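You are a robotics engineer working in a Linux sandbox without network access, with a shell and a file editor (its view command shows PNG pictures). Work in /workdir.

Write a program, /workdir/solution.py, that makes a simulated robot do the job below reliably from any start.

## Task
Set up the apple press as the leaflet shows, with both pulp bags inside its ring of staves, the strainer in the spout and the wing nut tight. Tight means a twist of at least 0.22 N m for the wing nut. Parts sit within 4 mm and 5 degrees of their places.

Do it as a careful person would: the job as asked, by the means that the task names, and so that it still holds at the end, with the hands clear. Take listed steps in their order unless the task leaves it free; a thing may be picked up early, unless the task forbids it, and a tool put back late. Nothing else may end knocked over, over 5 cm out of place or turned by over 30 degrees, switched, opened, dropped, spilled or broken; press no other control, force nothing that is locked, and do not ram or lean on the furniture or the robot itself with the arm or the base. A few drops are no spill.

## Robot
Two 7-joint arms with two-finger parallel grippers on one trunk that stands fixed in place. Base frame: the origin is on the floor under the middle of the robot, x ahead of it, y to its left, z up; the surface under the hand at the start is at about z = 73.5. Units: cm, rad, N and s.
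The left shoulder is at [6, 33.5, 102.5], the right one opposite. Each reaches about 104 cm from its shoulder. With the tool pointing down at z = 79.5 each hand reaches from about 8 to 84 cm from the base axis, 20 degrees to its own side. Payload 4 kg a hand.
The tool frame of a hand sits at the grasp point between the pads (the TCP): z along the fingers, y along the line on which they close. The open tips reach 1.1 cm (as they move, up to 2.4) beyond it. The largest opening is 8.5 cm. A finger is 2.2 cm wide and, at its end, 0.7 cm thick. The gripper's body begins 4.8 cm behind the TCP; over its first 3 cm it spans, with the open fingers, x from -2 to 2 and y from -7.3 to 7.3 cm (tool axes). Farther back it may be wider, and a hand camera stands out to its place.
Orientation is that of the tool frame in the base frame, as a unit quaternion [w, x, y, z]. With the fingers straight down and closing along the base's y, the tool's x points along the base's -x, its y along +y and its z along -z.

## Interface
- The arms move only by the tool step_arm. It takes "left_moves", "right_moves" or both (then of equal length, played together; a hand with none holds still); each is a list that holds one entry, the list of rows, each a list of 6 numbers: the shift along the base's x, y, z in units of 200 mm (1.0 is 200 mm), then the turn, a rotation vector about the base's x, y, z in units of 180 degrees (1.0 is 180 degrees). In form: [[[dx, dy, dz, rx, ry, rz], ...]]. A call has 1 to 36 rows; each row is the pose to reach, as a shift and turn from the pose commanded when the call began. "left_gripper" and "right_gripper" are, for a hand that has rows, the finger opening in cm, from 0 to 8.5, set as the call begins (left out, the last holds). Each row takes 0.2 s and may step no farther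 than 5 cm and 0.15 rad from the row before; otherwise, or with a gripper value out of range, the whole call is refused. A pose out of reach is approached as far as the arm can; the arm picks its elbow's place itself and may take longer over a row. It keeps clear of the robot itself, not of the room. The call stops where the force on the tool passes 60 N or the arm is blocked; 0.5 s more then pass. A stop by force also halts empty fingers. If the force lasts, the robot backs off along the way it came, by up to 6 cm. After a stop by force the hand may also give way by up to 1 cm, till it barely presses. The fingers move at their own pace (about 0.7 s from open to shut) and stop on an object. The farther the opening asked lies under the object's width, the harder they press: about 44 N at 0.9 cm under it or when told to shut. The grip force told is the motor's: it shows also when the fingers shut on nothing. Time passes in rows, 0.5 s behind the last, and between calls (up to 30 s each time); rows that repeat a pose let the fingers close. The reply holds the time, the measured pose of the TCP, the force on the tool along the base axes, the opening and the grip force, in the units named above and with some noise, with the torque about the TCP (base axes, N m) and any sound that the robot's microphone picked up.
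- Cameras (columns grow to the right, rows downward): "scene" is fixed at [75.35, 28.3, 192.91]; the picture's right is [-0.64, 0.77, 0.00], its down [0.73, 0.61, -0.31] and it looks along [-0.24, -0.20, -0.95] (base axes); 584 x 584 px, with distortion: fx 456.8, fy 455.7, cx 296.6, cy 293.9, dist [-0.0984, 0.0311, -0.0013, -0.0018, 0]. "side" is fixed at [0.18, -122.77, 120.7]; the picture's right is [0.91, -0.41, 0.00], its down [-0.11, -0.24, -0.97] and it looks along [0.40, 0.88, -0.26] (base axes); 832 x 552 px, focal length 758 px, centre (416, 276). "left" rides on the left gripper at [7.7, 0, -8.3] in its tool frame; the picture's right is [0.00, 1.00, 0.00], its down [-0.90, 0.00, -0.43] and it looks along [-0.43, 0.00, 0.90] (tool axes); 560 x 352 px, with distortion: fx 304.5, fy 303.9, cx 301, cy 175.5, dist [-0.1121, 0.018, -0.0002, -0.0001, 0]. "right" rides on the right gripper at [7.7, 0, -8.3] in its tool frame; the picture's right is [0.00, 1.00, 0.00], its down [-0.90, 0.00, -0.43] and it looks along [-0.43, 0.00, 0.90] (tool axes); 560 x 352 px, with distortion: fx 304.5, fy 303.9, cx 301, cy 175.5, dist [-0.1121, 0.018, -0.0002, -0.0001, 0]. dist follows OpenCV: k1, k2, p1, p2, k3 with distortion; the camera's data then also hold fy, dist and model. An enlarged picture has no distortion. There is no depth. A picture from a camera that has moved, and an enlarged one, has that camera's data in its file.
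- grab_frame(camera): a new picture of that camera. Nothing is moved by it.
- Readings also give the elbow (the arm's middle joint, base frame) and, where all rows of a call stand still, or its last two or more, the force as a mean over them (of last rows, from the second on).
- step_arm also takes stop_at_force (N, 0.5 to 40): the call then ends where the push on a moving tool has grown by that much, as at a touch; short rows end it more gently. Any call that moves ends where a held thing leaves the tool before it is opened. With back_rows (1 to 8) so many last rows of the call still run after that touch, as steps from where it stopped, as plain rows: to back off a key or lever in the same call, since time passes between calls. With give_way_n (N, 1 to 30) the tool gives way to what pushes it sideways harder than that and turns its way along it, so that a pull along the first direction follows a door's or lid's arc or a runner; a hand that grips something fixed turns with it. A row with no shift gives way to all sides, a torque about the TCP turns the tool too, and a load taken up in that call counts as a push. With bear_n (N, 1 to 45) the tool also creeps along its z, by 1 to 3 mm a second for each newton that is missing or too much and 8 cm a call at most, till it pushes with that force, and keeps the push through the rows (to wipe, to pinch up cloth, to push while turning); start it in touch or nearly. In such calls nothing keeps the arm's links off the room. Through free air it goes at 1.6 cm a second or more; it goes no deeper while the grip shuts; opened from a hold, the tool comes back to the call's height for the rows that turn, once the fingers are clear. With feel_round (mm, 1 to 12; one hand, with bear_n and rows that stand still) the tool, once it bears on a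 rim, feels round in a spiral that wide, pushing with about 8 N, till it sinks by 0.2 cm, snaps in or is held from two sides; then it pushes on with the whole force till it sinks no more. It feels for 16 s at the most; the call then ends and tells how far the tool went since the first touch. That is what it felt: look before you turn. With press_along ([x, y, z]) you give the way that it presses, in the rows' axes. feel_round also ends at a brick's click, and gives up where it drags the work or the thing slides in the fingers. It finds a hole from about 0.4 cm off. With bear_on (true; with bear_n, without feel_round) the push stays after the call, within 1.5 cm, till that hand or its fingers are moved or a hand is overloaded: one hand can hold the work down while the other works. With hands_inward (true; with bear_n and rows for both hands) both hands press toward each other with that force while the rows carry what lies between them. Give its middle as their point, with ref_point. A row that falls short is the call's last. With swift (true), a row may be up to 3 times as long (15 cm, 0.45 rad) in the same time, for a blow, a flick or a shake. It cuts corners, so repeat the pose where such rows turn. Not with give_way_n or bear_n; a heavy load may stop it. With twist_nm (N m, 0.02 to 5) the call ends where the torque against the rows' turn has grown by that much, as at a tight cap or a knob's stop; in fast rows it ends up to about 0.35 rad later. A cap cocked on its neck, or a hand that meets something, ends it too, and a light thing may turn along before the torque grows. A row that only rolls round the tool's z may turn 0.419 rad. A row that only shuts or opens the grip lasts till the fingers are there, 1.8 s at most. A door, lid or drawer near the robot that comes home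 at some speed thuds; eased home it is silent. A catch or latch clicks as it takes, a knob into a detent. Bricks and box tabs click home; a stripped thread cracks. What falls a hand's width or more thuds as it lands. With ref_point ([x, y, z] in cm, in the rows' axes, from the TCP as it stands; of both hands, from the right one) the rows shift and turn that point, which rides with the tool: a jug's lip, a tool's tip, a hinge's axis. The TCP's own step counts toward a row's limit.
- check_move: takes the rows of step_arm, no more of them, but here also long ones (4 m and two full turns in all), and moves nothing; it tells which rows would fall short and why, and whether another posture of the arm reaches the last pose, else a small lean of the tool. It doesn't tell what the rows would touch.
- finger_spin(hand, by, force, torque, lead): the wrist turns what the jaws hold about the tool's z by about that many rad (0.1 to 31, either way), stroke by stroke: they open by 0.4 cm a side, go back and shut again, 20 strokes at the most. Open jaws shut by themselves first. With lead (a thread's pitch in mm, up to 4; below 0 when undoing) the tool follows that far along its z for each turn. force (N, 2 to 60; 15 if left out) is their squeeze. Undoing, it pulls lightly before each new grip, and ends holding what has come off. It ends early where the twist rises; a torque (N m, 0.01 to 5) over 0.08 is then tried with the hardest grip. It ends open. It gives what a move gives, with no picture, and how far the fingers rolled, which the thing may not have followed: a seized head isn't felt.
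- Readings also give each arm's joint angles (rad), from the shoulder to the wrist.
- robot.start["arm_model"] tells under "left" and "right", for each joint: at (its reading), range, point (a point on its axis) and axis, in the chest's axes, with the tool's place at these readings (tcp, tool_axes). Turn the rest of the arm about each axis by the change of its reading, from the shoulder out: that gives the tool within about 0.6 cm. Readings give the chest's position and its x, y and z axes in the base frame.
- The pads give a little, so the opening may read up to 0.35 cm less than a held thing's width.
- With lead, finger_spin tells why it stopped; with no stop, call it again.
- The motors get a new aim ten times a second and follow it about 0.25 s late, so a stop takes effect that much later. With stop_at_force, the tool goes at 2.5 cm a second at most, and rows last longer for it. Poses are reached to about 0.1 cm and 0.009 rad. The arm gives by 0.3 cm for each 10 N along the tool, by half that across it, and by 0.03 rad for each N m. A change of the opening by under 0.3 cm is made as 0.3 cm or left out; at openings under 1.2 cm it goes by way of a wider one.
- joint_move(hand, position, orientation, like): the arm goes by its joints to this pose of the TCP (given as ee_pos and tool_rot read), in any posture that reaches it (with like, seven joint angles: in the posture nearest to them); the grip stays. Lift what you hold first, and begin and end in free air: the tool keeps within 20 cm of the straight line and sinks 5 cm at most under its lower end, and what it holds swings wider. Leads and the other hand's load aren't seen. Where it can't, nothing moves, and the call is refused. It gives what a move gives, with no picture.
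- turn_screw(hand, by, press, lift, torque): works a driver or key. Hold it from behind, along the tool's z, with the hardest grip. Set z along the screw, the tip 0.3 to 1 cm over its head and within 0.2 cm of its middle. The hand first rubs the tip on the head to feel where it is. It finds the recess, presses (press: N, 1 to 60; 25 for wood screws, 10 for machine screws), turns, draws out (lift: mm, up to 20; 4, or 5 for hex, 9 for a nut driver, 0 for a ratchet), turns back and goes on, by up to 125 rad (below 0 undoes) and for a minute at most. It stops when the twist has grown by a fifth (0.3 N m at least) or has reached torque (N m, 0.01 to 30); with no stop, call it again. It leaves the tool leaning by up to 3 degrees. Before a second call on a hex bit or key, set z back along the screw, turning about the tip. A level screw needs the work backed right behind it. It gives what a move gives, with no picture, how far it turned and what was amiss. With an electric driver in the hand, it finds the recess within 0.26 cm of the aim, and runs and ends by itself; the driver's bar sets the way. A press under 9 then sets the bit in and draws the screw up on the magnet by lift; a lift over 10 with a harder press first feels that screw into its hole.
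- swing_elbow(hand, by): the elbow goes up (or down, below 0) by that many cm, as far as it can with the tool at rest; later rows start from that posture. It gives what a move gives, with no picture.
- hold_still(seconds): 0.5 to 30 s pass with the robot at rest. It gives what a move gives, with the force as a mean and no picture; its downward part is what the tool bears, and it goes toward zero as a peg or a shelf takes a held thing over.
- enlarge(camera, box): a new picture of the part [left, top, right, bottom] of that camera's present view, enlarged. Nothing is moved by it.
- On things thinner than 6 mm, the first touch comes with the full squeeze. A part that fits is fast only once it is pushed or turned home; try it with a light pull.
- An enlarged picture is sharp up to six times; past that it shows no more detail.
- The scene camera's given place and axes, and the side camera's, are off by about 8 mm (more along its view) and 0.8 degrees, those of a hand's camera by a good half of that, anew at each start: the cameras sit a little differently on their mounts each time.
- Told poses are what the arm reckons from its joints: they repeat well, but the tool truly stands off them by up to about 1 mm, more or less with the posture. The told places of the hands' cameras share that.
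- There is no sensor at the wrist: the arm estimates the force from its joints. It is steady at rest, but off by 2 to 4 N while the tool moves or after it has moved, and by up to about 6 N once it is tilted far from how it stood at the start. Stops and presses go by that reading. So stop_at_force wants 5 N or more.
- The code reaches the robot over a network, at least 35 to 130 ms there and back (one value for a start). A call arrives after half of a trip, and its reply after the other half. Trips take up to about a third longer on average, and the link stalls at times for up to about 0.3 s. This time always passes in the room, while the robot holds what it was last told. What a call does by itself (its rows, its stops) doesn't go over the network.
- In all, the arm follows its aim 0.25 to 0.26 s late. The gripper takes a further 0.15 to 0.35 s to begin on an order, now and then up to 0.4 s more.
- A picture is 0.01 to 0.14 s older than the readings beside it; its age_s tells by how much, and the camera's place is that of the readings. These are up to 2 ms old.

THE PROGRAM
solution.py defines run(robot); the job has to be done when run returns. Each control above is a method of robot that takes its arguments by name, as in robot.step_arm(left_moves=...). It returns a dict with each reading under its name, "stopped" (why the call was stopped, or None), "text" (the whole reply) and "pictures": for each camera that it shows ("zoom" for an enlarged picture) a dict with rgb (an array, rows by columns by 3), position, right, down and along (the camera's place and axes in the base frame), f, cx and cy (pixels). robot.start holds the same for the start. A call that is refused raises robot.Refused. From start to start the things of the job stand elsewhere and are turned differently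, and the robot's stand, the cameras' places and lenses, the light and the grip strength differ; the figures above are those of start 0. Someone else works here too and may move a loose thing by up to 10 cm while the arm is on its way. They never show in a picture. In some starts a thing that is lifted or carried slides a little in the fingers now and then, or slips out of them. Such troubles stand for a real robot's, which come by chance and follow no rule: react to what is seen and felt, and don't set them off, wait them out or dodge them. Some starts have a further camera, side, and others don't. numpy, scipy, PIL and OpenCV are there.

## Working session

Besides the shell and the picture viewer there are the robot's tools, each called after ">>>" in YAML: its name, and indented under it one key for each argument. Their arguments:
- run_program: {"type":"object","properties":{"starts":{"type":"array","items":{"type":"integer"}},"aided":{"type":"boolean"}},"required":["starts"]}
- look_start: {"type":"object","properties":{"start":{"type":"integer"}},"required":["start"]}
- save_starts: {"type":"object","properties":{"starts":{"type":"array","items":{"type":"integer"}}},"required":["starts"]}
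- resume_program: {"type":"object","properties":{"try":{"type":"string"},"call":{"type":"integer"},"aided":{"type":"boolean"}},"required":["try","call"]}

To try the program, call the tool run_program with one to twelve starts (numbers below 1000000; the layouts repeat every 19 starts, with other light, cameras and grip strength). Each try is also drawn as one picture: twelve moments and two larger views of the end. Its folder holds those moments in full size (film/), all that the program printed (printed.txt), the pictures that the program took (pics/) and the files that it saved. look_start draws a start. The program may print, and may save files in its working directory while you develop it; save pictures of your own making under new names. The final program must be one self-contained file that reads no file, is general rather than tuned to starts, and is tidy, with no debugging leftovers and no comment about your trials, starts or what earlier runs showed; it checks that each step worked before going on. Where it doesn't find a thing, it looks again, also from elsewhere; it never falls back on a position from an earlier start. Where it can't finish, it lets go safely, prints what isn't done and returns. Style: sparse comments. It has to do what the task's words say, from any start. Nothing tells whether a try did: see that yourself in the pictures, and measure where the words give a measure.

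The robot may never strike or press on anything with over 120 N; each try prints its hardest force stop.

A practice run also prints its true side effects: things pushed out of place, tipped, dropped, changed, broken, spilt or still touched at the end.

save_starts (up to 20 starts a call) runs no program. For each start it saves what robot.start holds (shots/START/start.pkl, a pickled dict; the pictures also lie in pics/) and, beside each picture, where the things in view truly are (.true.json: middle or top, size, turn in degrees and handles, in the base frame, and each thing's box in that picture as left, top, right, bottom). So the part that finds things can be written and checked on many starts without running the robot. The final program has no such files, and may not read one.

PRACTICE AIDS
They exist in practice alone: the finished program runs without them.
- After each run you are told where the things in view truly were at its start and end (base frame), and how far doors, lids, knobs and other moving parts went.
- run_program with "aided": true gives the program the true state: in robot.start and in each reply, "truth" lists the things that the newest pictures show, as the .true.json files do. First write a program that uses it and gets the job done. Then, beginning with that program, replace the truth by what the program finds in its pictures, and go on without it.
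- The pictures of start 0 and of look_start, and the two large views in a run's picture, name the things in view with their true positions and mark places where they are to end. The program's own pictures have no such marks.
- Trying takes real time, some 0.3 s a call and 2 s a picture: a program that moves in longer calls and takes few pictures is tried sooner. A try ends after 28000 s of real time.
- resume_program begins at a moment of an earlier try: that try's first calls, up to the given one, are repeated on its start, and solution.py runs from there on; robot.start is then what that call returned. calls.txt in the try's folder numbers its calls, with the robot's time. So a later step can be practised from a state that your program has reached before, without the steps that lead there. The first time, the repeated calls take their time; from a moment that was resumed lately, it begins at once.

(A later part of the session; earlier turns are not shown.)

```bash
cd /workdir && cat src/20_parts* src/30_vision*
```

```text
# ---------------------------------------------------------------- shapes of the parts

def disc(r, n=48):
    a = np.arange(n) * 2 * PI / n
    return r * np.c_[np.cos(a), np.sin(a)]


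def oblong(hx, hy, x=0.0, y=0.0):
    return np.array([[-hx, -hy], [hx, -hy], [hx, hy], [-hx, hy]]) + [x, y]


def stack(*layers):
    """Corners of a convex solid from (outline, height) layers."""
    return np.vstack([np.c_[xy, np.full(len(xy), z)] for xy, z in layers])


def prism(xy, z0, z1):
    return stack((xy, z0), (xy, z1))


def drum(r, z0, z1, bevel):
    return stack((disc(r - bevel), z0), (disc(r), z0 + bevel), (disc(r), z1 - bevel), (disc(r - bevel), z1))


def bar(hx, hy, height, bevel):
    end, side = oblong(hx - bevel, hy - bevel), oblong(hx, hy)
    return stack((end, 0), (side, bevel), (side, height - bevel), (end, height))


def along(points, spacing, closed=True, measure=None):
    """Evenly spaced points on a polyline, with its direction there."""
    points = np.asarray(points, float)
    measure = points if measure is None else measure
    if closed:
        points, measure = np.vstack([points, points[:1]]), np.vstack([measure, measure[:1]])
    s = np.r_[0, np.cumsum(np.linalg.norm(np.diff(measure, axis=0), axis=1))]
    n = int(np.clip(s[-1] / spacing, 2, 400))
    at = (np.arange(n) + 0.5) * s[-1] / n
    i = np.searchsorted(s, at) - 1
    d = points[i + 1] - points[i]
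    return points[i] + d * ((at - s[i]) / (s[i + 1] - s[i]))[:, None], d / np.linalg.norm(d, axis=1)[:, None]


def crease(xy, z, spacing, shade=0, closed=True):
    """An edge seen from above: point, direction and shade (1: brighter on its left, -1: darker)."""
    P, D = along(np.c_[xy, np.full(len(xy), z)], spacing, closed)
    return np.c_[P, D, np.full(len(P), shade)]


def border(xy, z0, z1, spacing, closed=True):
    """An upright wall round the left of a polyline: point, outward normal, foot and top."""
    P, D = along(xy, spacing, closed)
    return np.c_[P, D[:, 1], -D[:, 0], np.tile([z0, z1], (len(P), 1))]


def turn_creases(E, a):
    return np.c_[E[:, :3] @ rot_z(a).T, E[:, 3:6] @ rot_z(a).T, E[:, 6]]


def box(hx, hy, z0, z1, x=0.0, y=0.0):
    return [0, x, y, hx, hy, z0, z1]


def ring(r0, r1, z0, z1, x=0.0, y=0.0):
    return [1, x, y, r0 or -r1, r1, z0, z1]


def skin(block):
    kind, x, y, a, b, z0, z1 = block
    xy = disc(b, 4 * int(np.clip(1.5 * b, 2, 12))) if kind else np.vstack([oblong(a, b), along(oblong(a, b), 1.5)[0]])
    return stack(*[(xy + [x, y], z) for z in np.linspace(z0, z1, int((z1 - z0) / 2) + 2)])


def spins(period):
    return [flat(yaw=a) for a in np.arange(0, 2 * PI - 0.01, period or rad(15))]


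class Posture:
    """How a thing rests on the table: the borders and some inner points that show from above."""

    def __init__(self, borders, core=(), yaws=(0, 360), local=np.eye(4)):
        self.borders, self.core, self.local = np.vstack(borders), np.array(core, float), local
        self.yaws = rad(np.arange(*yaws, 10))


class Shape:
    """bulk is the room taken; solids (by their outlines) and creases on top and under it give the edges to fit."""

    def __init__(self, name, bulk, solids=(), creases=(), posture=None, colour="warm", period=2 * PI, reversible=False, under=()):
        self.name, self.solids, self.posture, self.colour = name, list(solids), posture, colour
        self.period, self.reversible = period, reversible
        self.bulk = np.array(bulk, float)
        self.creases, self.under = [np.vstack([np.zeros((0, 7)), *edges]) for edges in (creases, under)]
        self.cloud = np.vstack([skin(b) for b in self.bulk])
        self.low, self.high = self.cloud.min(0), self.cloud.max(0)
        self.middle = (self.low + self.high) / 2
        self.radius = np.linalg.norm(self.cloud - self.middle, axis=1).max()
        self.flip = pose(self.high[2] * UP, np.diag([1.0, -1.0, -1.0]))

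    def distance(self, P):
        """Signed distance of points in the shape's frame from its bulk."""
        kind, x, y, a, b, z0, z1 = self.bulk.T
        x, y, z = P[..., :1] - x, P[..., 1:2] - y, P[..., 2:]
        r = np.hypot(x, y)
        d = np.array([np.where(kind, a - r, abs(x) - a), np.where(kind, r - b, abs(y) - b), np.maximum(z0 - z, z - z1)])
        return (np.sqrt((np.maximum(d, 0) ** 2).sum(0)) + np.minimum(d.max(0), 0)).min(-1)

    def likes(self, T):
        """The poses in which the shape looks the same as at T."""
        return [P @ S for P in (T, T @ self.flip)[:1 + self.reversible] for S in spins(self.period)]

    def head_up(self, T):
        return T @ self.flip if self.reversible and T[2, 2] < 0 else T

    def foot(self, T):
        """The height of the lowest point over the table."""
        return apply(T, self.cloud)[:, 2].min() - TABLE


class Thing:
    """A shape at a pose; it moves along with its holder, in which it may fill a place."""

    def __init__(self, shape, local, holder=None, place=None):
        self.shape, self.local, self.holder, self.place = shape, local, holder, place

    @property
    def T(self):
        return self.holder.T @ self.local if self.holder else self.local

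    @property
    def middle(self):
        return apply(self.T, self.shape.middle)

    def put(self, T, holder=None, place=None):
        self.local, self.holder, self.place = inv(holder.T) @ T if holder else T, holder, place

    def move(self, T):
        self.put(T, self.holder, self.place)

    def surround(self, margin):
        return np.vstack([apply(self.T, self.shape.cloud) + [x, y, 0] for x, y in disc(margin, 4)])


def clearance(shape, T, things, enough):
    """The least distance between a shape and these things, if that is less than enough."""
    least = enough
    for thing in things:
        other, M = thing.shape, inv(T) @ thing.T
        if least < -1 or shape.distance(apply(M, other.middle)) > other.radius + least:
            continue
        for A, B, N in ((shape, other, M), (other, shape, inv(M))):
            P = apply(N, B.cloud)
            P = P[(abs(P - A.middle) < A.high - A.middle + least).all(1)]
            if len(P):
                least = min(least, A.distance(P).min())
    return least


@functools.lru_cache(None)
def hand_shape(gap):
    """Fingers, knuckles, body, wrist and camera in the tool frame."""
    tip, g = reach(gap), gap / 2
    parts = [(1.1, g, g + 0.7, tip - 0.65, tip), (1.1, g, g + 1.33, tip - 4, tip - 0.65),
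             (1.3, g, g + 3.1, tip - 5, tip - 4), (1.4, min(g, 1.2), g + 3.7, tip - 5.8, tip - 5),
             (1.4, min(g, 1.2), g + 4.3, -4.8, tip - 5.8)]
    fingers = [box(hx, (y1 - y0) / 2, z0, z1, 0, side * (y0 + y1) / 2) for hx, y0, y1, z0, z1 in parts for side in (1, -1)]
    return Shape("hand", fingers + [box(2.0, 5.8 + gap / 5.7, -7.8, -4.8), ring(0, 4.4, -25, -7.8), ring(0, 10, -37, -25),
                                    box(0.9, 1.8, -12, -7.8, -4.6), box(3.5, 1.8, -13.5, -7.4, 6.8), box(2.2, 4.8, -16.3, -13.5, 5.6)])


FLOOR, SOCKET_TOP, SPINDLE_TOP, RING_R, SLOT_X, BAG_X = 5.0, 7.2, 19.7, 6.0, 12.0, 2.8
SOCKET_ANGLES = rad(15 + 30 * np.arange(12))


def pan_creases():
    socket = np.vstack([crease(oblong(0.886, 1.385, RING_R), SOCKET_TOP, 0.55, 1),
                        crease(oblong(0.722, 1.221, RING_R), SOCKET_TOP, 0.55, -1)])
    out = [turn_creases(socket, a) for a in SOCKET_ANGLES]
    return out + [crease(disc(10.6, 180)[6:-5], 6.88, 0.6, 0, False), crease(disc(10.09, 180)[6:-5], 6.88, 0.6, -1, False)]


def spout_creases():
    out = []
    for s in (1, -1):
        out.append(crease([(10.7, 1.73 * s), (13.4, 1.73 * s)], 6.84, 0.25, 0, False))
        out += [crease([(x, 0.93 * s), (x, 1.33 * s)], 6.88, 0.1, -shade * s, False)
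                for x, shade in ((11.5, 1), (11.7, -1), (12.3, 1), (12.5, -1))]
    return out


def bag_outline(r, x):
    a = np.linspace(-1, 1, 25) * np.arccos(x / r)
    return r * np.c_[np.cos(a), np.sin(a)] - [BAG_X, 0]


def leaflet_border():
    rise = np.arange(1.0, 12, 1.5)
    sides = [np.c_[0.6 * rise, 21 * s + 0 * rise, 0 * rise, s + 0 * rise, rise, rise] for s in (1, -1)]
    return sides + [border([(0, 21), (0, -21)], 0.2, 0.2, 1.5, False)]


WING = np.array([(1.3, 0.47), (3.7, 1.13), (3.95, 1.39), (3.95, 2.77), (3.76, 3.12), (3.36, 3.3), (2.42, 3.3), (1.3, 2.07)])
LUG = np.array([(7.3, -0.68), (8.64, -0.68), (8.64, 0.68), (7.3, 0.68)])
BAG_LAYERS = [(4.35, 1.07, 0), (4.78, 0.77, 0.88), (4.88, 0.8, 2.2)]
RACK_HOLES = list(itertools.product((-5.4, 0, 5.4), (-2.6, 2.6)))
LYING = rot_v((-PI / 2, 0, 0))
ROUND, HALF_TURN, FACING = (0, 1), (0, 180), (-40, 41)

PAN = Shape("pan", [ring(0, 10.4, 4.3, FLOOR), ring(10.1, 10.6, FLOOR, 6.9), ring(5.1, 7.0, FLOOR, SOCKET_TOP),
                    box(1.7, 1.73, 4.5, 6.85, SLOT_X), ring(0, 0.6, FLOOR, SPINDLE_TOP), box(5.0, 0.6, FLOOR, 5.7)]
            + [ring(0, 1.3, 0, 4.3, x, y) for x, y in disc(-10, 3)], [], pan_creases() + spout_creases(),
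            Posture([border(disc(10.5)[2:-1], 4.8, 6.9, 2.2, False),
                     border([(11.2, -1.73), (13.6, -1.73), (13.6, 1.73), (11.2, 1.73)], 4.8, 6.9, 0.8, False)], disc(9.8, 5), ROUND),
            "red")
SPOUT = Shape("spout", PAN.bulk[3:4], [], spout_creases(), colour="red")
SPINDLE = Shape("spindle", [ring(0, 0.6, 17, SPINDLE_TOP)], [drum(0.6, 17, SPINDLE_TOP, 0.09)],
                [crease(disc(0.51), SPINDLE_TOP, 0.08)], colour="steel", period=0)
RACK = Shape("rack", [box(7.8, 5.0, 0, 2.4)], [prism(oblong(7.8, 5.0), 0, 2.4)],
             [crease(oblong(1.18, 0.68, x, y), 2.4, 0.35, -1) for x, y in RACK_HOLES],
             Posture([border(oblong(7.8, 5.0), 0, 2.4, 1.2)], disc(3, 5), HALF_TURN), period=PI)
TRAY = Shape("tray", [box(5.0, 2.25, 0, 1.55)], [prism(oblong(5.0, 2.25), 0, 1.55)], [crease(oblong(1.37, 0.2, 2.5), 1.55, 0.15, -1)],
             Posture([border(oblong(5.0, 2.2), 0, 1.55, 0.8)], [(0, 1.2), (0, -1.2)], HALF_TURN), period=PI)
JUG = Shape("jug", [ring(0, 7.5, 0, 28)], [], [], Posture([border(disc(5.6), 0, 12, 1.2)], disc(3, 5), ROUND), period=0)
LEAFLET = Shape("leaflet", [box(9 - 1.2 * k, 21.5, 0, 4 * k + 3, 8.5 + 1.2 * k) for k in range(7)], [], [],
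                Posture(leaflet_border(), [(1, y) for y in (-20, -7, 7, 20)], FACING), "paper")
STRAINER = Shape("strainer", [box(1.3, 0.15, 0, 3.8)], [bar(1.3, 0.155, 3.8, 0.045)], [crease(oblong(1.255, 0.11), 3.8, 0.08)],
                 colour="steel", period=PI)
BAG = Shape("pulp bag", [box(0.9, 4.5, 0.7, 5.3, -1.1), box(0.75, 4.0, 0, 6, -1.0), box(1.6, 3.2, 0.7, 5.3, -0.4),
                         box(1.5, 2.2, 0, 6, -0.2), box(2.0, 1.8, 0.7, 5.3)],
            [stack(*[(bag_outline(r, x), h) for r, x, z in BAG_LAYERS for h in (z, 6 - z)])], [],
            Posture([border(bag_outline(4.75, 0.85), 0.5, 5.4, 0.7)], [(0, 0), (-0.8, 2), (-0.8, -2)]), reversible=True)
STAVE = Shape("stave", [box(1.1, 0.6, 0, 11)], [bar(1.1, 0.6, 11, 0.2)], [crease(oblong(0.9, 0.4), 11, 0.12)],
              period=PI, reversible=True)
LUGS = Shape("lugs", [box(0.8, 0.7, 0, 2.0, s * 7.85) for s in (1, -1)], [], [crease(s * LUG, 1.85, 0.1, 0, False) for s in (1, -1)])
HOOP = Shape("hoop", [ring(5.9, 7.15, 0, 1.9), *LUGS.bulk], [prism(s * LUG, 0.1, 1.93) for s in (1, -1)],
             [crease(disc(7.08, 120), 1.86, 0.4), crease(disc(5.89, 120), 1.86, 0.4)],
             Posture([border(disc(7.15), 0, 1.9, 2.0), border(disc(5.9)[::-1], 1.9, 0.3, 2.0)], (), ROUND), "dark", PI,
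             under=[crease(disc(7.08, 120), 0.04, 0.4), crease(disc(5.89, 120), 1.7, 0.4)])
PLATE = Shape("plate", [ring(0, 4.9, 0, 1.27), ring(0, 1.6, 0, 3.4)], [drum(4.9, 0, 1.4, 0.2), drum(1.6, 1.3, 3.4, 0.05)],
              [crease(disc(0.655), 3.4, 0.12, -1)], Posture([border(disc(4.9), 0, 1.3, 1.0)], disc(3, 5), ROUND), period=0)
BLOCK = Shape("block", [ring(0, 2.4, 0, 3.6)], [drum(2.4, 0, 3.6, 0.2)], [],
              Posture([border(disc(2.4), 0.1, 3.5, 0.6)], disc(1.6, 5), ROUND), period=0, reversible=True)
WASHER = Shape("washer", [ring(0, 1.6, 0, 0.4)], [drum(1.61, 0, 0.4, 0.05)],
               [crease(disc(0.735), 0.4, 0.08), crease(disc(1.56), 0.4, 0.15)], period=0, reversible=True)
NUT = Shape("wing nut", [ring(0, 1.39, 0, 2.13), box(3.98, 0.35, 0.8, 2.13), *[box(1.15, 0.35, 2, 3.3, x) for x in (-2.83, 2.83)]],
            [drum(1.39, 0, 2.13, 0.11)] + [np.array([(s * x, y, z) for x, z in WING for y in (-0.35, 0.35)]) for s in (1, -1)],
            [crease(disc(0.8), 2.13, 0.15)],
            Posture([border(np.vstack([[(1.3, 0)], WING, WING[::-1] * [-1, 1], [(-1.3, 0)]]) - [0, 1.5], 1.2, 1.7, 0.55)],
                    [(0, -0.5), (2.8, 0.6), (-2.8, 0.6)], local=pose((0, -1.5, 1.4), LYING)), "red", PI)

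# A place's depth is the way from first touch to home; a part may be let go at the heights in slack.
Place = collections.namedtuple("Place", "shape local depth push landmark slack", defaults=(13, None, (0,)))
ANYWHERE, ALOFT = Place(None, None, 1.4, 7), Place(None, None, 0)
PLACES = {
    PAN: [Place(STRAINER, flat(SLOT_X, 0, FLOOR, PI / 2), 1.9, 10, PAN, (0, 0.8)),
          *[Place(BAG, flat(0, s * (BAG_X + 0.05), FLOOR, s * PI / 2), 2.2, 13, PAN) for s in (1, -1)],
          *[Place(STAVE, flat(yaw=a) @ flat(RING_R, 0, FLOOR, PI / 2), 2.2, 13, PAN) for a in SOCKET_ANGLES],
          Place(HOOP, flat(z=14.4, yaw=PI / 2), 1.6),
          Place(PLATE, flat(z=11.0), 8.7),
          Place(BLOCK, flat(z=14.4), 5.3),
          Place(WASHER, flat(z=18.0), 1.7, 8, SPINDLE, (0.45,)),
          Place(NUT, flat(z=19.38), 0.5, 7, SPINDLE)],
    RACK: [Place(STAVE, flat(x, y, 0.6), 1.8, 10, RACK) for x, y in RACK_HOLES],
    TRAY: [Place(STRAINER, flat(2.5, 0, 0.4), 1.15, 8, TRAY), Place(WASHER, flat(-2.5, 0, 2.4), 0.8, 8, TRAY)],
}

# ---------------------------------------------------------------- vision

FREE = np.eye(6)
ON_TABLE = FREE[[0, 1, 5]]
SPANS = (0.4, 0.3, 0.2, 0.15, 0.1, 0.07)
MID_TABLE = stack((grid((53, 15), (11, 45), 0.5), TABLE))


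def ramp(x, low, high):
    return np.clip((x - low) / (high - low), 0, 1)


class View:
    """A hand camera's picture without distortion, and where it was taken from."""

    def __init__(self, picture, tcp, gap, error, margin):
        rgb = np.ascontiguousarray(picture["rgb"])
        self.f, self.centre = picture["f"], np.array([picture["cx"], picture["cy"]])
        if picture.get("dist") is not None:
            K = np.array([[self.f, 0, picture["cx"]], [0, picture.get("fy", self.f), picture["cy"]], [0, 0, 1]])
            straight = K.copy()
            straight[1, 1] = self.f
            rgb = cv2.undistort(rgb, K, np.array(picture["dist"], float), None, straight)
        self.rgb = rgb
        self.img = cv2.GaussianBlur(rgb.astype(np.float32), (0, 0), 0.7)
        u, _, vt = np.linalg.svd(np.array([picture["right"], picture["down"], picture["along"]], float).T)
        self.tool = pose(tcp, u @ vt @ MOUNT[:3, :3].T)
        self.correct(error)
        self.blocked = np.ones(rgb.shape[:2], np.uint8)
        self.blocked[3:-3, 3:-3] = 0
        self.cover([apply(self.tool, prism(oblong(a + margin, b + margin, x, y), z0, z1 + margin))
< truncated lines 299-320 >
...int32))
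            cv2.fillConvexPoly(self.blocked if mask is None else mask, hull, 1)

    def without(self, things):
        """This picture with those things masked."""
        view, mask = copy.copy(self), self.blocked.copy()
        self.cover([apply(t.T, skin(block)) for t in things for block in t.shape.bulk], mask)
        view.blocked = cv2.dilate(mask, np.ones((7, 7), np.uint8))
        return view

    def colour(self, name):
        """Colour classes from 0 to 1, judged against the table's grey."""
        if not self.maps:
            logs = np.log(self.img + 6)
            samples = np.vstack([self.look_up(logs, MID_TABLE[self.sees(MID_TABLE)]), *logs[::24, ::24]])
            r, g, b = samples.T
            grey = (r - b < 0.12) & (g - r < 0.25) & (g > np.log(50))
            base = np.median(samples[grey] if grey.sum() > 5 else samples[:, [1, 1, 1]], axis=0)
            r, g, b = (logs - base).transpose(2, 0, 1)
            bright = g / np.clip(np.log(261) - base[1], 0.05, 0.5)
            bleached = ramp(bright, 0.4, 0.9) * (0.15 * ramp(r - b, 0.03, 0.08) + 0.3 * (self.img[..., 1] > 245))
            red = ramp(r - g - 1.5 * np.maximum(g - b, 0), 0.12, 0.3)
            self.maps = dict(warm=ramp(r - b + bleached, 0.1, 0.22), paper=ramp(bright, 0.4, 0.75), dark=-g, red=red,
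                             ruddy=cv2.erode(red, np.ones((9, 9), np.uint8)), brass=ramp(g - b - abs(r - g), 0.2, 0.7))
        return self.maps[name]

    def grain(self, blur):
        """Sharp edges as vectors of twice their angle, blurred by so many pixels."""
        if not self.grains:
            sharp = np.log(self.img + 20) - cv2.GaussianBlur(np.log(self.img + 20), (0, 0), 2.0)
            gx, gy = [cv2.Sobel(sharp, cv2.CV_32F, *order, scale=0.125) for order in ((1, 0), (0, 1))]
            xx, yy, xy = (gx * gx).sum(2), (gy * gy).sum(2), (gx * gy).sum(2)
            self.grains[0] = np.dstack([yy - xx, -2 * xy]) / (xx + yy + 6 * np.median(xx + yy) + 1e-5)[..., None]
        blur = round(blur, 1)
        if blur not in self.grains:
            self.grains[blur] = cv2.GaussianBlur(self.grains[0], (0, 0), blur)
        return self.grains[blur]

    def hidden(self, P, things):
        """Which points lie in or behind these things."""
        rays = (self.C - P) / np.linalg.norm(self.C - P, axis=1)[:, None]
        out = np.zeros(len(P), bool)
        for thing in things:
            to_middle = thing.middle - P
            t = (to_middle * rays).sum(1)
            near = ~out & (np.linalg.norm(to_middle - t[:, None] * rays, axis=1) < thing.shape.radius)
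            if near.any():
                M, t = inv(thing.T), np.maximum(t[near] - thing.shape.radius, 0.1)
                start, way = apply(M, P[near]), rays[near] @ M[:3, :3].T
                least = np.inf
                for _ in range(14):
                    d = thing.shape.distance(start + t[:, None] * way)
                    least, t = np.minimum(least, d), t + np.maximum(d, 0.15)
                out[near] = least < 0.02
        return out

    def edges(self, shape, T, things=()):
        """The shape's edges that this picture should show: points, directions and shades."""
        solids = [apply(T, s) for s in shape.solids]
        E = shape.creases if (self.C - apply(T, shape.high)) @ T[:3, 2] > 0 else shape.under
        out = [np.c_[apply(T, E[:, :3]), E[:, 3:6] @ T[:3, :3].T, E[:, 6]]]
        for solid in solids:
            uv = self.project(solid).astype(np.float32)
            hull = cv2.convexHull(uv, returnPoints=False)[:, 0]
            P, D = along(solid[hull], 6.0, measure=uv[hull])
            others = np.zeros_like(self.blocked)
            depth = norm(solid.mean(0) - self.C)
            self.cover([s for s in solids if s is not solid and norm(s.mean(0) - self.C) < depth + 0.5], others)
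            out.append(np.c_[P, D, np.zeros(len(P))][self.look_up(others, P) == 0])
        E = np.vstack(out)
        E = E[self.sees(E[:, :3])]
        return E[~self.hidden(E[:, :3], things)]

    def headings(self, P, Q):
        """The picture's directions from points P to Q."""
        d = self.project(Q) - self.project(P)
        return d / (np.linalg.norm(d, axis=-1, keepdims=True) + 1e-9)

    def backing(self, grain, P, d):
        """How strongly the picture shows an edge along d at P."""
        g = self.look_up(grain, P)
        return self.sees(P) * (g[..., 0] * (d[..., 0] ** 2 - d[..., 1] ** 2) + g[..., 1] * 2 * d[..., 0] * d[..., 1])

    def support(self, shape, T, things=()):
        """The share of the shape's edges that the picture shows, in the direction where it is least."""
        E = self.edges(shape, T, things)
        P, d = E[:, :3], self.headings(E[:, :3], E[:, :3] + 0.01 * E[:, 3:6])
        shown = self.backing(self.grain(max(1.2, 0.035 * self.f / norm(pos(T) - self.C))), P, d) > 0.12
        if shape.colour in ("warm", "dark"):
            shown &= self.look_up(self.colour("ruddy"), P) < 0.5  # an edge with red on both sides is the pan's own
        return np.linalg.eigvals(np.linalg.solve(d.T @ d + 0.5 * np.eye(2), d[shown].T @ d[shown])).real.min()

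    def match(self, E, span):
        """For each edge point: the way across it, and how far that way the picture's edge lies."""
        P, D = E[:, :3], E[:, 3:6]
        across = np.cross(D, self.C - P)
        across /= np.linalg.norm(across, axis=1)[:, None] + 1e-9
        pixel = (P - self.C) @ self.R[:, 2] / self.f
        width = max(1.5, span / np.median(pixel))
        k = np.arange(-np.ceil(width) - 1, np.ceil(width) + 1.1, 0.5)
        profile = 0
        for j in (-1, 0, 1):
            Q = P[:, None] + pixel[:, None, None] * (across[:, None] * k[:, None] + j * D[:, None])
            uv = self.project(Q).astype(np.float32)
            profile = profile + cv2.remap(self.img, uv, None, cv2.INTER_LINEAR, borderMode=cv2.BORDER_REPLICATE) / 3
        slope = profile[:, 2:] - profile[:, :-2]
        k = k[1:-1]
        strength = np.linalg.norm(slope, axis=2) * (E[:, 6:] * slope.sum(2) <= 0)
        mid = strength[:, 1:-1]
        merit = np.sqrt(mid) * (mid >= strength[:, 2:]) * (mid > strength[:, :-2]) * np.exp(-0.5 * (k[1:-1] / width) ** 2)
        i, j = np.arange(len(P)), merit.argmax(1) + 1
        a, b, c = strength[i, j - 1], strength[i, j], strength[i, j + 1]
        offset = (k[j] + 0.25 * (a - c) / np.minimum(a - 2 * b + c, -1e-6)) * pixel
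        return across, offset, (merit.max(1) > 0) & (b > 5)


def fit(views, shape, T, things=(), spans=SPANS, freedom=None, about=None, start=0.0, arm=None):
    """Moves T along the twists in freedom till the shape's edges lie on the pictures' edges.

    The size of a twist tells how likely that move is. With arm, that hand's camera error is fitted too."""
    if freedom is None:
        freedom = ON_TABLE if shape.period or abs(T[2, 2]) < 0.999 else ON_TABLE[:2]
    pivot = apply(T, shape.middle) if about is None else about
    n = len(freedom)
    total = np.zeros(n) + start
    for span in spans:
        twist, rows, offsets = total @ freedom, [], []
        for view in views:
            E = view.edges(shape, twisted(T, twist, pivot), things)
            if not len(E):
                continue
            m, offset, found = view.match(E, span)
            J = np.c_[m, np.cross(E[:, :3] - pivot - twist[:3], m)] @ freedom.T
            if arm:
                J = np.c_[J, -m @ view.R, -np.cross(E[:, :3] - view.C, m) @ view.R]
            rows.append(J[found])
            offsets.append(offset[found])
        if sum(map(len, rows)) < 12:
            break
        J, e = np.vstack(rows), np.concatenate(offsets)
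        x = np.zeros(J.shape[1])
        for _ in range(8):
            w = 1 / (1 + ((e - J @ x) / (0.35 * span)) ** 2) ** 2
            x = np.linalg.solve(J.T @ (J * w[:, None]) + 0.02 * np.eye(len(x)), J.T @ (w * e) - 0.02 * np.r_[total, 0 * x[n:]])
        total += x[:n]
        if arm:
            arm.cam_error = arm.cam_error @ pose(x[n:-3], rot_v(x[-3:]))
            for view in views:
                view.correct(arm.cam_error)
    return twisted(T, total @ freedom, pivot)


def best_of(views, shape, T, poses, things, step):
    """Of poses near T, about step apart, the index of the one whose edges the pictures support most."""
    moves, scores = np.array(poses) @ inv(T), np.zeros(len(poses))
    for view in views:
        E = view.edges(shape, T, things)
        grain = view.grain(max(0.8, 0.5 * step * view.f / norm(pos(T) - view.C)))
        for i in range(0, len(moves) if len(E) else 0, 500):
            M = moves[i:i + 500]
            P, Q = [X @ M[:, :3, :3].transpose(0, 2, 1) + M[:, None, :3, 3] for X in (E[:, :3], E[:, :3] + 0.01 * E[:, 3:6])]
            scores[i:i + 500] += view.backing(grain, P, view.headings(P, Q)).sum(1)
    return int(scores.argmax())


def best_shift(views, shape, T, things, half, step):
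    poses = [shifted(T, (x, y, 0)) for x, y in grid((0, 0), half, step)]
    return poses[best_of(views, shape, T, poses, things, step)]


def rough_calibration(views, T):
    """The pan's pose and the camera's error that roughly explain where each picture shows the pan."""
    poses = [shifted(T, (x, y, 0)) @ flat(yaw=a) for x, y in grid((0, 0), 3.0, 0.2) for a in rad([-6, -3, 0, 3, 6])]
    seen = [poses[best_of([view], PAN, T, poses, (), 0.25)] for view in views]
    rows = [np.r_[m[:2], -np.cross(pos(T) + SOCKET_TOP * UP - view.C, m) @ view.R[:, :2], m @ pos(P - T)]
            for view, P in zip(views, seen) for m in view.R.T[:2]]
    x, y, *turn = np.linalg.lstsq(np.array(rows)[:, :4], np.array(rows)[:, 4], rcond=None)[0]
    return shifted(T, (x, y, 0)) @ flat(yaw=np.median([yaw_of(inv(T) @ P) for P in seen])), pose(R=rot_v((*turn, 0)))


def fit_leaning(views, shape, T, things):
    """The pose near T of a part that may lean on its foot."""
    poses = [turned(T, (*turn, 0), pos(T)) for turn in grid((0, 0), rad(7.7), rad(0.7))]
    T = poses[best_of(views, shape, T, poses, things, 0.14)]
    return fit(views, shape, T, things, freedom=FREE * [0.05, 0.05, 0.02, 0.3, 0.3, 1], about=pos(T))


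def evidence(views, shape, T, things):
    """The support for a pose, leaving out the worst of several pictures; none where a like part is known to be."""
    alike = (PLATE,) if shape is WASHER else (shape,)  # the plate's hub is as wide as the washer
    if any(t.shape in alike and t.shape.distance(apply(inv(t.T) @ T, shape.middle)) < 0 for t in things):
        return 0.0
    return np.mean(sorted(view.support(shape, T, things) for view in views)[len(views) > 2:])


def template_scores(views, colour, borders, places, yaw, margin):
    """How well the borders part a colour from the surroundings, for each place."""
    R = rot_z(yaw)[:2, :2]
    xy, normal = places[:, None] + borders[:, :2] @ R.T, borders[:, 2:4] @ R.T
    hits, seen = np.zeros(xy.shape[:2]), np.zeros(xy.shape[:2])
    for view in views:
        height = TABLE + np.where(((view.C[:2] - xy) * normal).sum(2) > 0, borders[:, 4], borders[:, 5])
        inner, outer = np.dstack([xy - margin * normal, height]), np.dstack([xy + 1.3 * margin * normal, height])
        valid = view.sees(inner) & view.sees(outer)
        a, b = view.look_up(view.colour(colour), inner), view.look_up(view.colour(colour), outer)
        hits += valid * (ramp(a - b, 0.03, 0.2) if colour == "dark" else a * (1 - b))
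        seen += valid
    return (hits / np.maximum(seen, 1)).sum(1) / np.maximum((seen > 0).sum(1), 0.7 * len(borders))


def search(views, shape, centre, half, things=(), count=3):
    """The best poses on the table for a shape within a window, as (score, pose)."""
    posture = shape.posture
    score_at = functools.partial(template_scores, views, shape.colour, posture.borders)
    places, inside = grid(centre, half, 0.8), np.linalg.norm(posture.borders[:, :2], axis=1).min()
    for thing in things:
        level = TABLE + (FLOOR if thing.shape is PAN else 1)
        places = places[thing.shape.distance(apply(inv(thing.T), np.c_[places, np.full(len(places), level)])) > 0.7 * inside]
    found = []
    for yaw in posture.yaws:
        near = places
        if len(posture.core):
            core = apply(flat(z=TABLE + posture.borders[:, 5].mean(), yaw=yaw), np.c_[posture.core, np.zeros(len(posture.core))])
            core = np.c_[places, np.zeros(len(places))][:, None] + core
            seen = np.array([v.sees(core) for v in views])
            hits = np.array([v.look_up(v.colour(shape.colour), core) for v in views]) * seen
            near = places[hits.sum((0, 2)) > 0.55 * seen.sum((0, 2)) + 0.3]
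        if len(near):
            scores = score_at(near, yaw, 0.55)
            found += [(scores[i], near[i], yaw) for i in np.argsort(-scores)[:60]]
    peaks = []
    for _, xy, yaw in sorted(found, key=lambda f: -f[0]):
        if len(peaks) < count and all(norm(xy - other) > 1.2 * shape.radius for other, _ in peaks):
            peaks.append((xy, yaw))
    out = []
    for xy, yaw in peaks:
        for window, step, turn, margin in ((0.8, 0.27, rad(4), 0.35), (0.24, 0.12, rad(1.5), 0.22)):
            near = grid(xy, window, step)
            tries = yaw + turn * np.arange(-2, 3) if shape.period else np.zeros(1)
            if shape is PAN and margin > 0.3:
                tries = np.arange(0, 2 * PI, turn)
            scores = np.array([score_at(near, a, margin) for a in tries])
            i, j = np.nonzero(scores >= scores.max() - 0.005)
            xy, yaw = near[j].mean(0), tries[i[0]] + wrap(tries[i] - tries[i[0]]).mean()
        out.append((float(score_at(xy[None], yaw, 0.5)[0]), flat(*xy, TABLE, yaw) @ posture.local))
    return sorted(out, key=lambda o: -o[0])


def best_backed(views, shape, found, things):
    """The pose among those found by colour for which colour and edges together speak most."""
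    def merit(score, T):
        near = [view for view in views if view.sees(pos(T))]
        return score + max([view.support(shape, fit([view], shape, T, things), things) for view in near] + [0])

    return max(found, key=lambda f: merit(*f))[1]


def hoop_pose(views, T, things):
    """The hoop near T: first its ring, then its lugs, by their edges alone."""
    T = best_shift(views, HOOP, T, things, 2.1, 0.14)
    poses = [T @ flat(yaw=a) for a in rad(np.arange(0, 180, 0.7))]
    return poses[best_of(views, LUGS, T, poses, (), 0.14)]


def holes_down(views, T, things):
    """The strainer's pose with its foot at the end where the pictures show its holes."""
    ends = []
    for z in (0.95, 2.85):
        x, z = grid((0, z), (0.9, 0.6), 0.1).T
        P = apply(T, np.c_[x, 0 * x, z])
        busy = [np.linalg.norm(v.look_up(v.grain(0.5), P), axis=1)[v.sees(P) & ~v.hidden(P, things)]
                for v in views if abs(unit(v.C - pos(T)) @ T[:3, 1]) > 0.4]
        ends.append(np.concatenate(busy + [np.full(30, 0.2)]).mean())
    return T @ STRAINER.flip if ends[1] > ends[0] else T
```

```bash
cd /workdir && cat w/t57.py w/t58.py w/e11.py w/s40.py build.sh; cat w/lib.py; ls runs | tail -40
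```

```text
from lib import *
import json
def view(f,gap):
    p=json.load(open(f[:-4]+'.json')); p['rgb']=cv2.imread(f)[:,:,::-1]
    u,_,vt=np.linalg.svd(np.array([p['right'],p['down'],p['along']],float).T); R=u@vt@MOUNT[:3,:3].T
    p['tp']=np.array(p['position'])-R@pos(MOUNT); p['gap']=gap; p['margin']=.5
    return p
TR={'049_start151':(64.3,1.6,-89,[(65.5,-1.3,-88),(65.7,4.6,86)]),'049_start152':(54.5,2.1,-90,[(55.7,-.8,-88),(55.8,5.0,89)]),
'049_start153':(55.6,8.3,-89,[(56.8,5.4,-92),(56.9,11.2,90)]),'049_start154':(53.1,4.7,-97,[(54.7,7.3,84),(53.9,1.6,-95)]),
'049_start155':(55.5,10.6,-94,[(57,13.2,85),(56.8,7.6,-90)]),'049_start156':(50,12.5,-91,[(51.2,15.3,88),(51.3,9.5,-90)]),
'049_start157':(45.6,14.6,-176,[(42.9,13.2,-176),(48.7,13.6,5)]),'049_start158':(52.3,3.1,-83,[(53.9,.4,-80),(53.4,6,96)]),
'049_start159':(67.5,2.8,-95,[(69.1,5.5,84),(68.6,-.2,-92)]),'049_start160':(54.7,4,-94,[(56.2,6.7,85),(55.6,1.1,-93)]),
'049_start161':(60.9,-.4,-82,[(61.9,2.5,96),(62.5,-3.1,-81)]),'049_start162':(51,9.9,-96,[(52.6,12.6,83),(51.9,6.8,-97)]),
'044_start150':(60.6,16.2,89,[(59.4,19.3,91),(59.4,13.5,-91)]),
'042_start139':(52.3,3.1,-83,[(53.9,.5,-80),(53.2,6.2,96)]),'043_start140':(67.5,2.8,-95,[(69.1,5.5,84),(68.5,0,-94)]),
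'043_start141':(54.7,4,-94,[(56.3,6.7,86),(55.9,1.1,-93)]),'043_start143':(51,9.9,-96,[(52.7,12.6,83),(51.9,6.8,-97)]),
'043_start145':(55.9,-.7,-82,[(56.7,2.4,98),(57.5,-3.4,-82)]),'043_start146':(64.4,13.7,-92,[(65.9,16.4,86),(65.6,10.7,-90)]),
'043_start148':(63.2,16.7,-96,[(64.8,19.3,83),(64.1,13.6,-93)]),'043_start149':(65,12.9,-85,[(65.8,15.9,97),(66.5,10,-84)]),
'043_start131':(60.6,16.2,89,[(59.6,19.1,88),(59.2,13.3,-93)]),'043_start135':(53.1,4.7,-97,[(54.6,7.5,84),(53.8,1.7,-96)])}
D=[]
for r,(x,y,a,bags) in TR.items():
    T0=flat(x,y,TABLE,rad(a-90))@flat(-1.2); got={}
    for f in sorted(glob.glob('/workdir/runs/%s/pics/*zoom.png'%r),key=lambda f:int(f.split('/')[-1].split('_')[0])):
        n=int(f.split('/')[-1].split('_')[0])
        if not 100<n<260: continue
        p=view(f,4.3); tp=p['tp']
        if norm((tp-pos(T0))[:2])>6 or not 88.6<tp[2]<91: continue
        k=int(np.argmin([norm((tp-pos(T0@pl.local))[:2]) for pl in PLACES[PAN][1:3]])); got[k]=(n,p)
    for k,(n,p) in sorted(got.items(),key=lambda kv:kv[1][0]):
        v=mkview(p,margin=.5); T=fit([v],PAN,T0,(),(.5,.4,.3,.2,.15,.1,.08),FREE*[1,1,.01,.01,.01,1]); H=T0@PLACES[PAN][1+k].local
        bx,by,ba=min(bags,key=lambda b:norm(b[:2]-pos(H)[:2])); tr=(ba-a+90)%180-90
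        side=np.sign(apply(inv(H),p['tp'])[1])
        D.append(dict(r=r,n=n,p=p,T=T,k=k,tr=tr,side=side,off=(np.array([bx,by])-pos(H)[:2])@H[:2,:2],second=len([d for d in D if d['r']==r])))
pickle.dump(D,open('bags.pkl','wb')); print(len(D)); e=np.array([d['tr']*d['side'] for d in D]); print(e,e.mean(),e.std())
O=np.array([d['off']*[1,d['side']] for d in D]); print(O.mean(0),O.std(0),np.linalg.norm(O,axis=1).max())
from lib import *
D=pickle.load(open('bags.pkl','rb'))
def shade(v,B,th,d):
    E=v.edges(BAG,B,th); P=E[:,:3]; m=np.cross(E[:,3:6],v.C-P); m/=np.linalg.norm(m,axis=1)[:,None]
    m*=np.sign(((P-apply(B,BAG.middle))*m).sum(1))[:,None]
    return P-d*m,P+d*m
def contrast(v,B,th,d=.12):
    I,O=shade(v,B,th,d); g=np.log(v.img[...,1]+10); return np.clip(v.look_up(g,I)-v.look_up(g,O),-.5,.8).mean()
def redc(v,B,th,d=.12):
    I,O=shade(v,B,th,d); g=v.colour('red'); return (v.look_up(g,O)-v.look_up(g,I)).mean()
R=collections.defaultdict(list)
for d in D:
    v=mkview(d['p'],margin=.5); T=d['T']; th=[Thing(PAN,T)]+[Thing(BAG,T@PLACES[PAN][2-d['k']].local)]*d['second']; H=T@PLACES[PAN][1+d['k']].local
    ang=lambda B: np.degrees(difference(H,B)[1][2])
    F=[fit([v],BAG,H@flat(x,0,0,rad(a)),th) for a in (0,-3,3,-6,6) for x in (0,.2)]
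    R['now'].append(ang(F[0]))
    for name,f in (('sup',lambda B:v.support(BAG,B,th)),('con',lambda B:contrast(v,B,th)),('red',lambda B:redc(v,B,th))):
        R[name].append(ang(max(F,key=f)))
    R['tr'].append(d['tr'])
    if np.ptp([ang(B) for B in F])>1.5 or abs(ang(F[0])-d['tr'])>1.5: print(d['r'],d['n'],d['tr'],sorted({('%.0f'%ang(B),'%.2f'%v.support(BAG,B,th),'%.2f'%contrast(v,B,th)) for B in F}))
for k in R: e=np.array(R[k])-R['tr']; print(k,'rms %.2f max %.1f'%(np.sqrt((e**2).mean()),abs(e).max()),'bias %.2f'%(e*[d['side'] for d in D]).mean())
def run(robot): guarded(lambda: finish(Job(Tap(robot))))
import glob,re,numpy as np,collections
rows=collections.defaultdict(list)
for f in sorted(glob.glob('/workdir/runs/03[4-8]_start*/log.txt')):
    L=open(f).read().split('\n'); cur=None
    for i,l in enumerate(L):
        m=re.search(r'PLAN pulp bag (\w+) cost \S+ w (\S+) g (\d+) (\w+).*-> (\w+) \((\S+) (\S+) (\S+) y(\S+) t(\S+)\)',l)
        if m: cur=dict(g=int(m[3]),to=m[5],src=m[4],hy=float(m[9]),hp=np.array([float(m[6]),float(m[7])]),run=f.split('/')[3]); continue
        if 'PLAN' in l: cur=None
        if cur and cur['to']=='pan':
            m=re.search(r'HOLD pulp bag.*p(\S+) y(\S+)\)',l)
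            if m: cur['p'],cur['y']=float(m[1]),float(m[2])
            if 'LOWERED pulp' in l: cur['low']=1
            m=re.search(r'fit pulp bag pics \S+ \((\S+) (\S+) 78.50 y(\S+) t0.0\) moved \[ *(\S+) +(\S+) .*\] \[.* (\S+) *\] sup (\S+)',l)
            if m and cur.get('low'):
                y=np.radians(float(m[3])); d=np.array([float(m[4]),float(m[5])]); n=np.array([np.cos(y),np.sin(y)]); t=np.array([-n[1],n[0]])
                s=np.sign((cur['hp']-[float(m[1]),float(m[2])])@t)
                rows[cur['g']].append((s*float(m[6]),s*cur.get('y',0),d@n,s*d@t,float(m[7]))); cur=None
np.set_printoptions(precision=2,suppress=True)
al=[]
for g,r in sorted(rows.items()):
    r=np.array(r); al+=list(r); print(g,len(r),'mean',r.mean(0),'sd',r.std(0),'max',abs(r[:,0]).max())
al=np.array(al); print(len(al),al.mean(0),al.std(0),np.corrcoef(al[:,0],al[:,1])[0,1]); print(np.histogram(al[:,0],np.arange(-7,8))[0])
#!/bin/bash
# build.sh            -> final solution;  build.sh w/x.py -> debug build with that driver
cd /workdir
if [ -z "$1" ]; then cat src/*.py > solution.py; else cat src/*.py w/dbg.py "$1" > solution.py; fi
python -c "import ast;ast.parse(open('/workdir/solution.py').read())"
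import glob,pickle,time
for _f in sorted(glob.glob('/workdir/src/*.py')): exec(compile(open(_f).read(),_f,'exec'))
np.set_printoptions(precision=3,suppress=True,linewidth=170)
def mkview(p,err=np.eye(4),gap=8.5,margin=.6): return View(p if p['rgb'].ndim==3 else dict(p,rgb=cv2.imdecode(p['rgb'],1)),p['tp'],p.get('gap',gap),p.get('err',err),margin)
def draw(v,items,k=1,im=None):
    if im is None:
        im=v.rgb[:,:,::-1].copy(); im[v.blocked>0]=im[v.blocked>0]*.6+np.array([80,0,0])
        im=cv2.resize(im,None,fx=k,fy=k,interpolation=cv2.INTER_CUBIC)
    for sh,T in items:
        P=v.edges(sh,T)[:,:3] if (sh.solids or len(sh.creases)) else apply(T,sh.cloud)
        for p in (v.project(P)+.5)*k-.5: cv2.circle(im,(int(p[0]*16),int(p[1]*16)),14,(0,255,0),-1,cv2.LINE_AA,4)
    return im
def sheet(ims,n,out='/workdir/w/a.png'):
    h=max(i.shape[0] for i in ims); w=max(i.shape[1] for i in ims)
    T=np.zeros((h*((len(ims)+n-1)//n),w*n,3),np.uint8)
    for k,i in enumerate(ims): T[k//n*h:k//n*h+i.shape[0],k%n*w:k%n*w+i.shape[1]]=i
    cv2.imwrite(out,T)
def fmt(T): return '(%.2f %.2f %.2f %.1f)'%(*pos(T),np.degrees(yaw_of(T)))
import os
if os.path.exists('/workdir/w/a.png'): os.remove('/workdir/w/a.png')
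def load(d):
    o=pickle.load(open('/workdir/runs/%s/out.pkl'%d,'rb')); o['V']=lambda i:mkview(o['pics'][i],margin=o['pics'][i]['margin'])
    for f in o['fits']: f['th']=[Thing(globals()[n],T) for n,T in f['things'] if n in globals()]; f['sh']=globals()[f['shape']]
    return o
039_start148
039_start149
040_start138
041_start131
041_start135
041_start139
041_start140
041_start141
041_start143
041_start145
041_start146
041_start148
041_start149
042_start139
043_start131
043_start135
043_start140
043_start141
043_start143
043_start145
043_start146
043_start148
043_start149
044_start150
045_start143
046_start146
047_start148
048_start146
049_start151
049_start152
049_start153
049_start154
049_start155
049_start156
049_start157
049_start158
049_start159
049_start160
049_start161
049_start162
```

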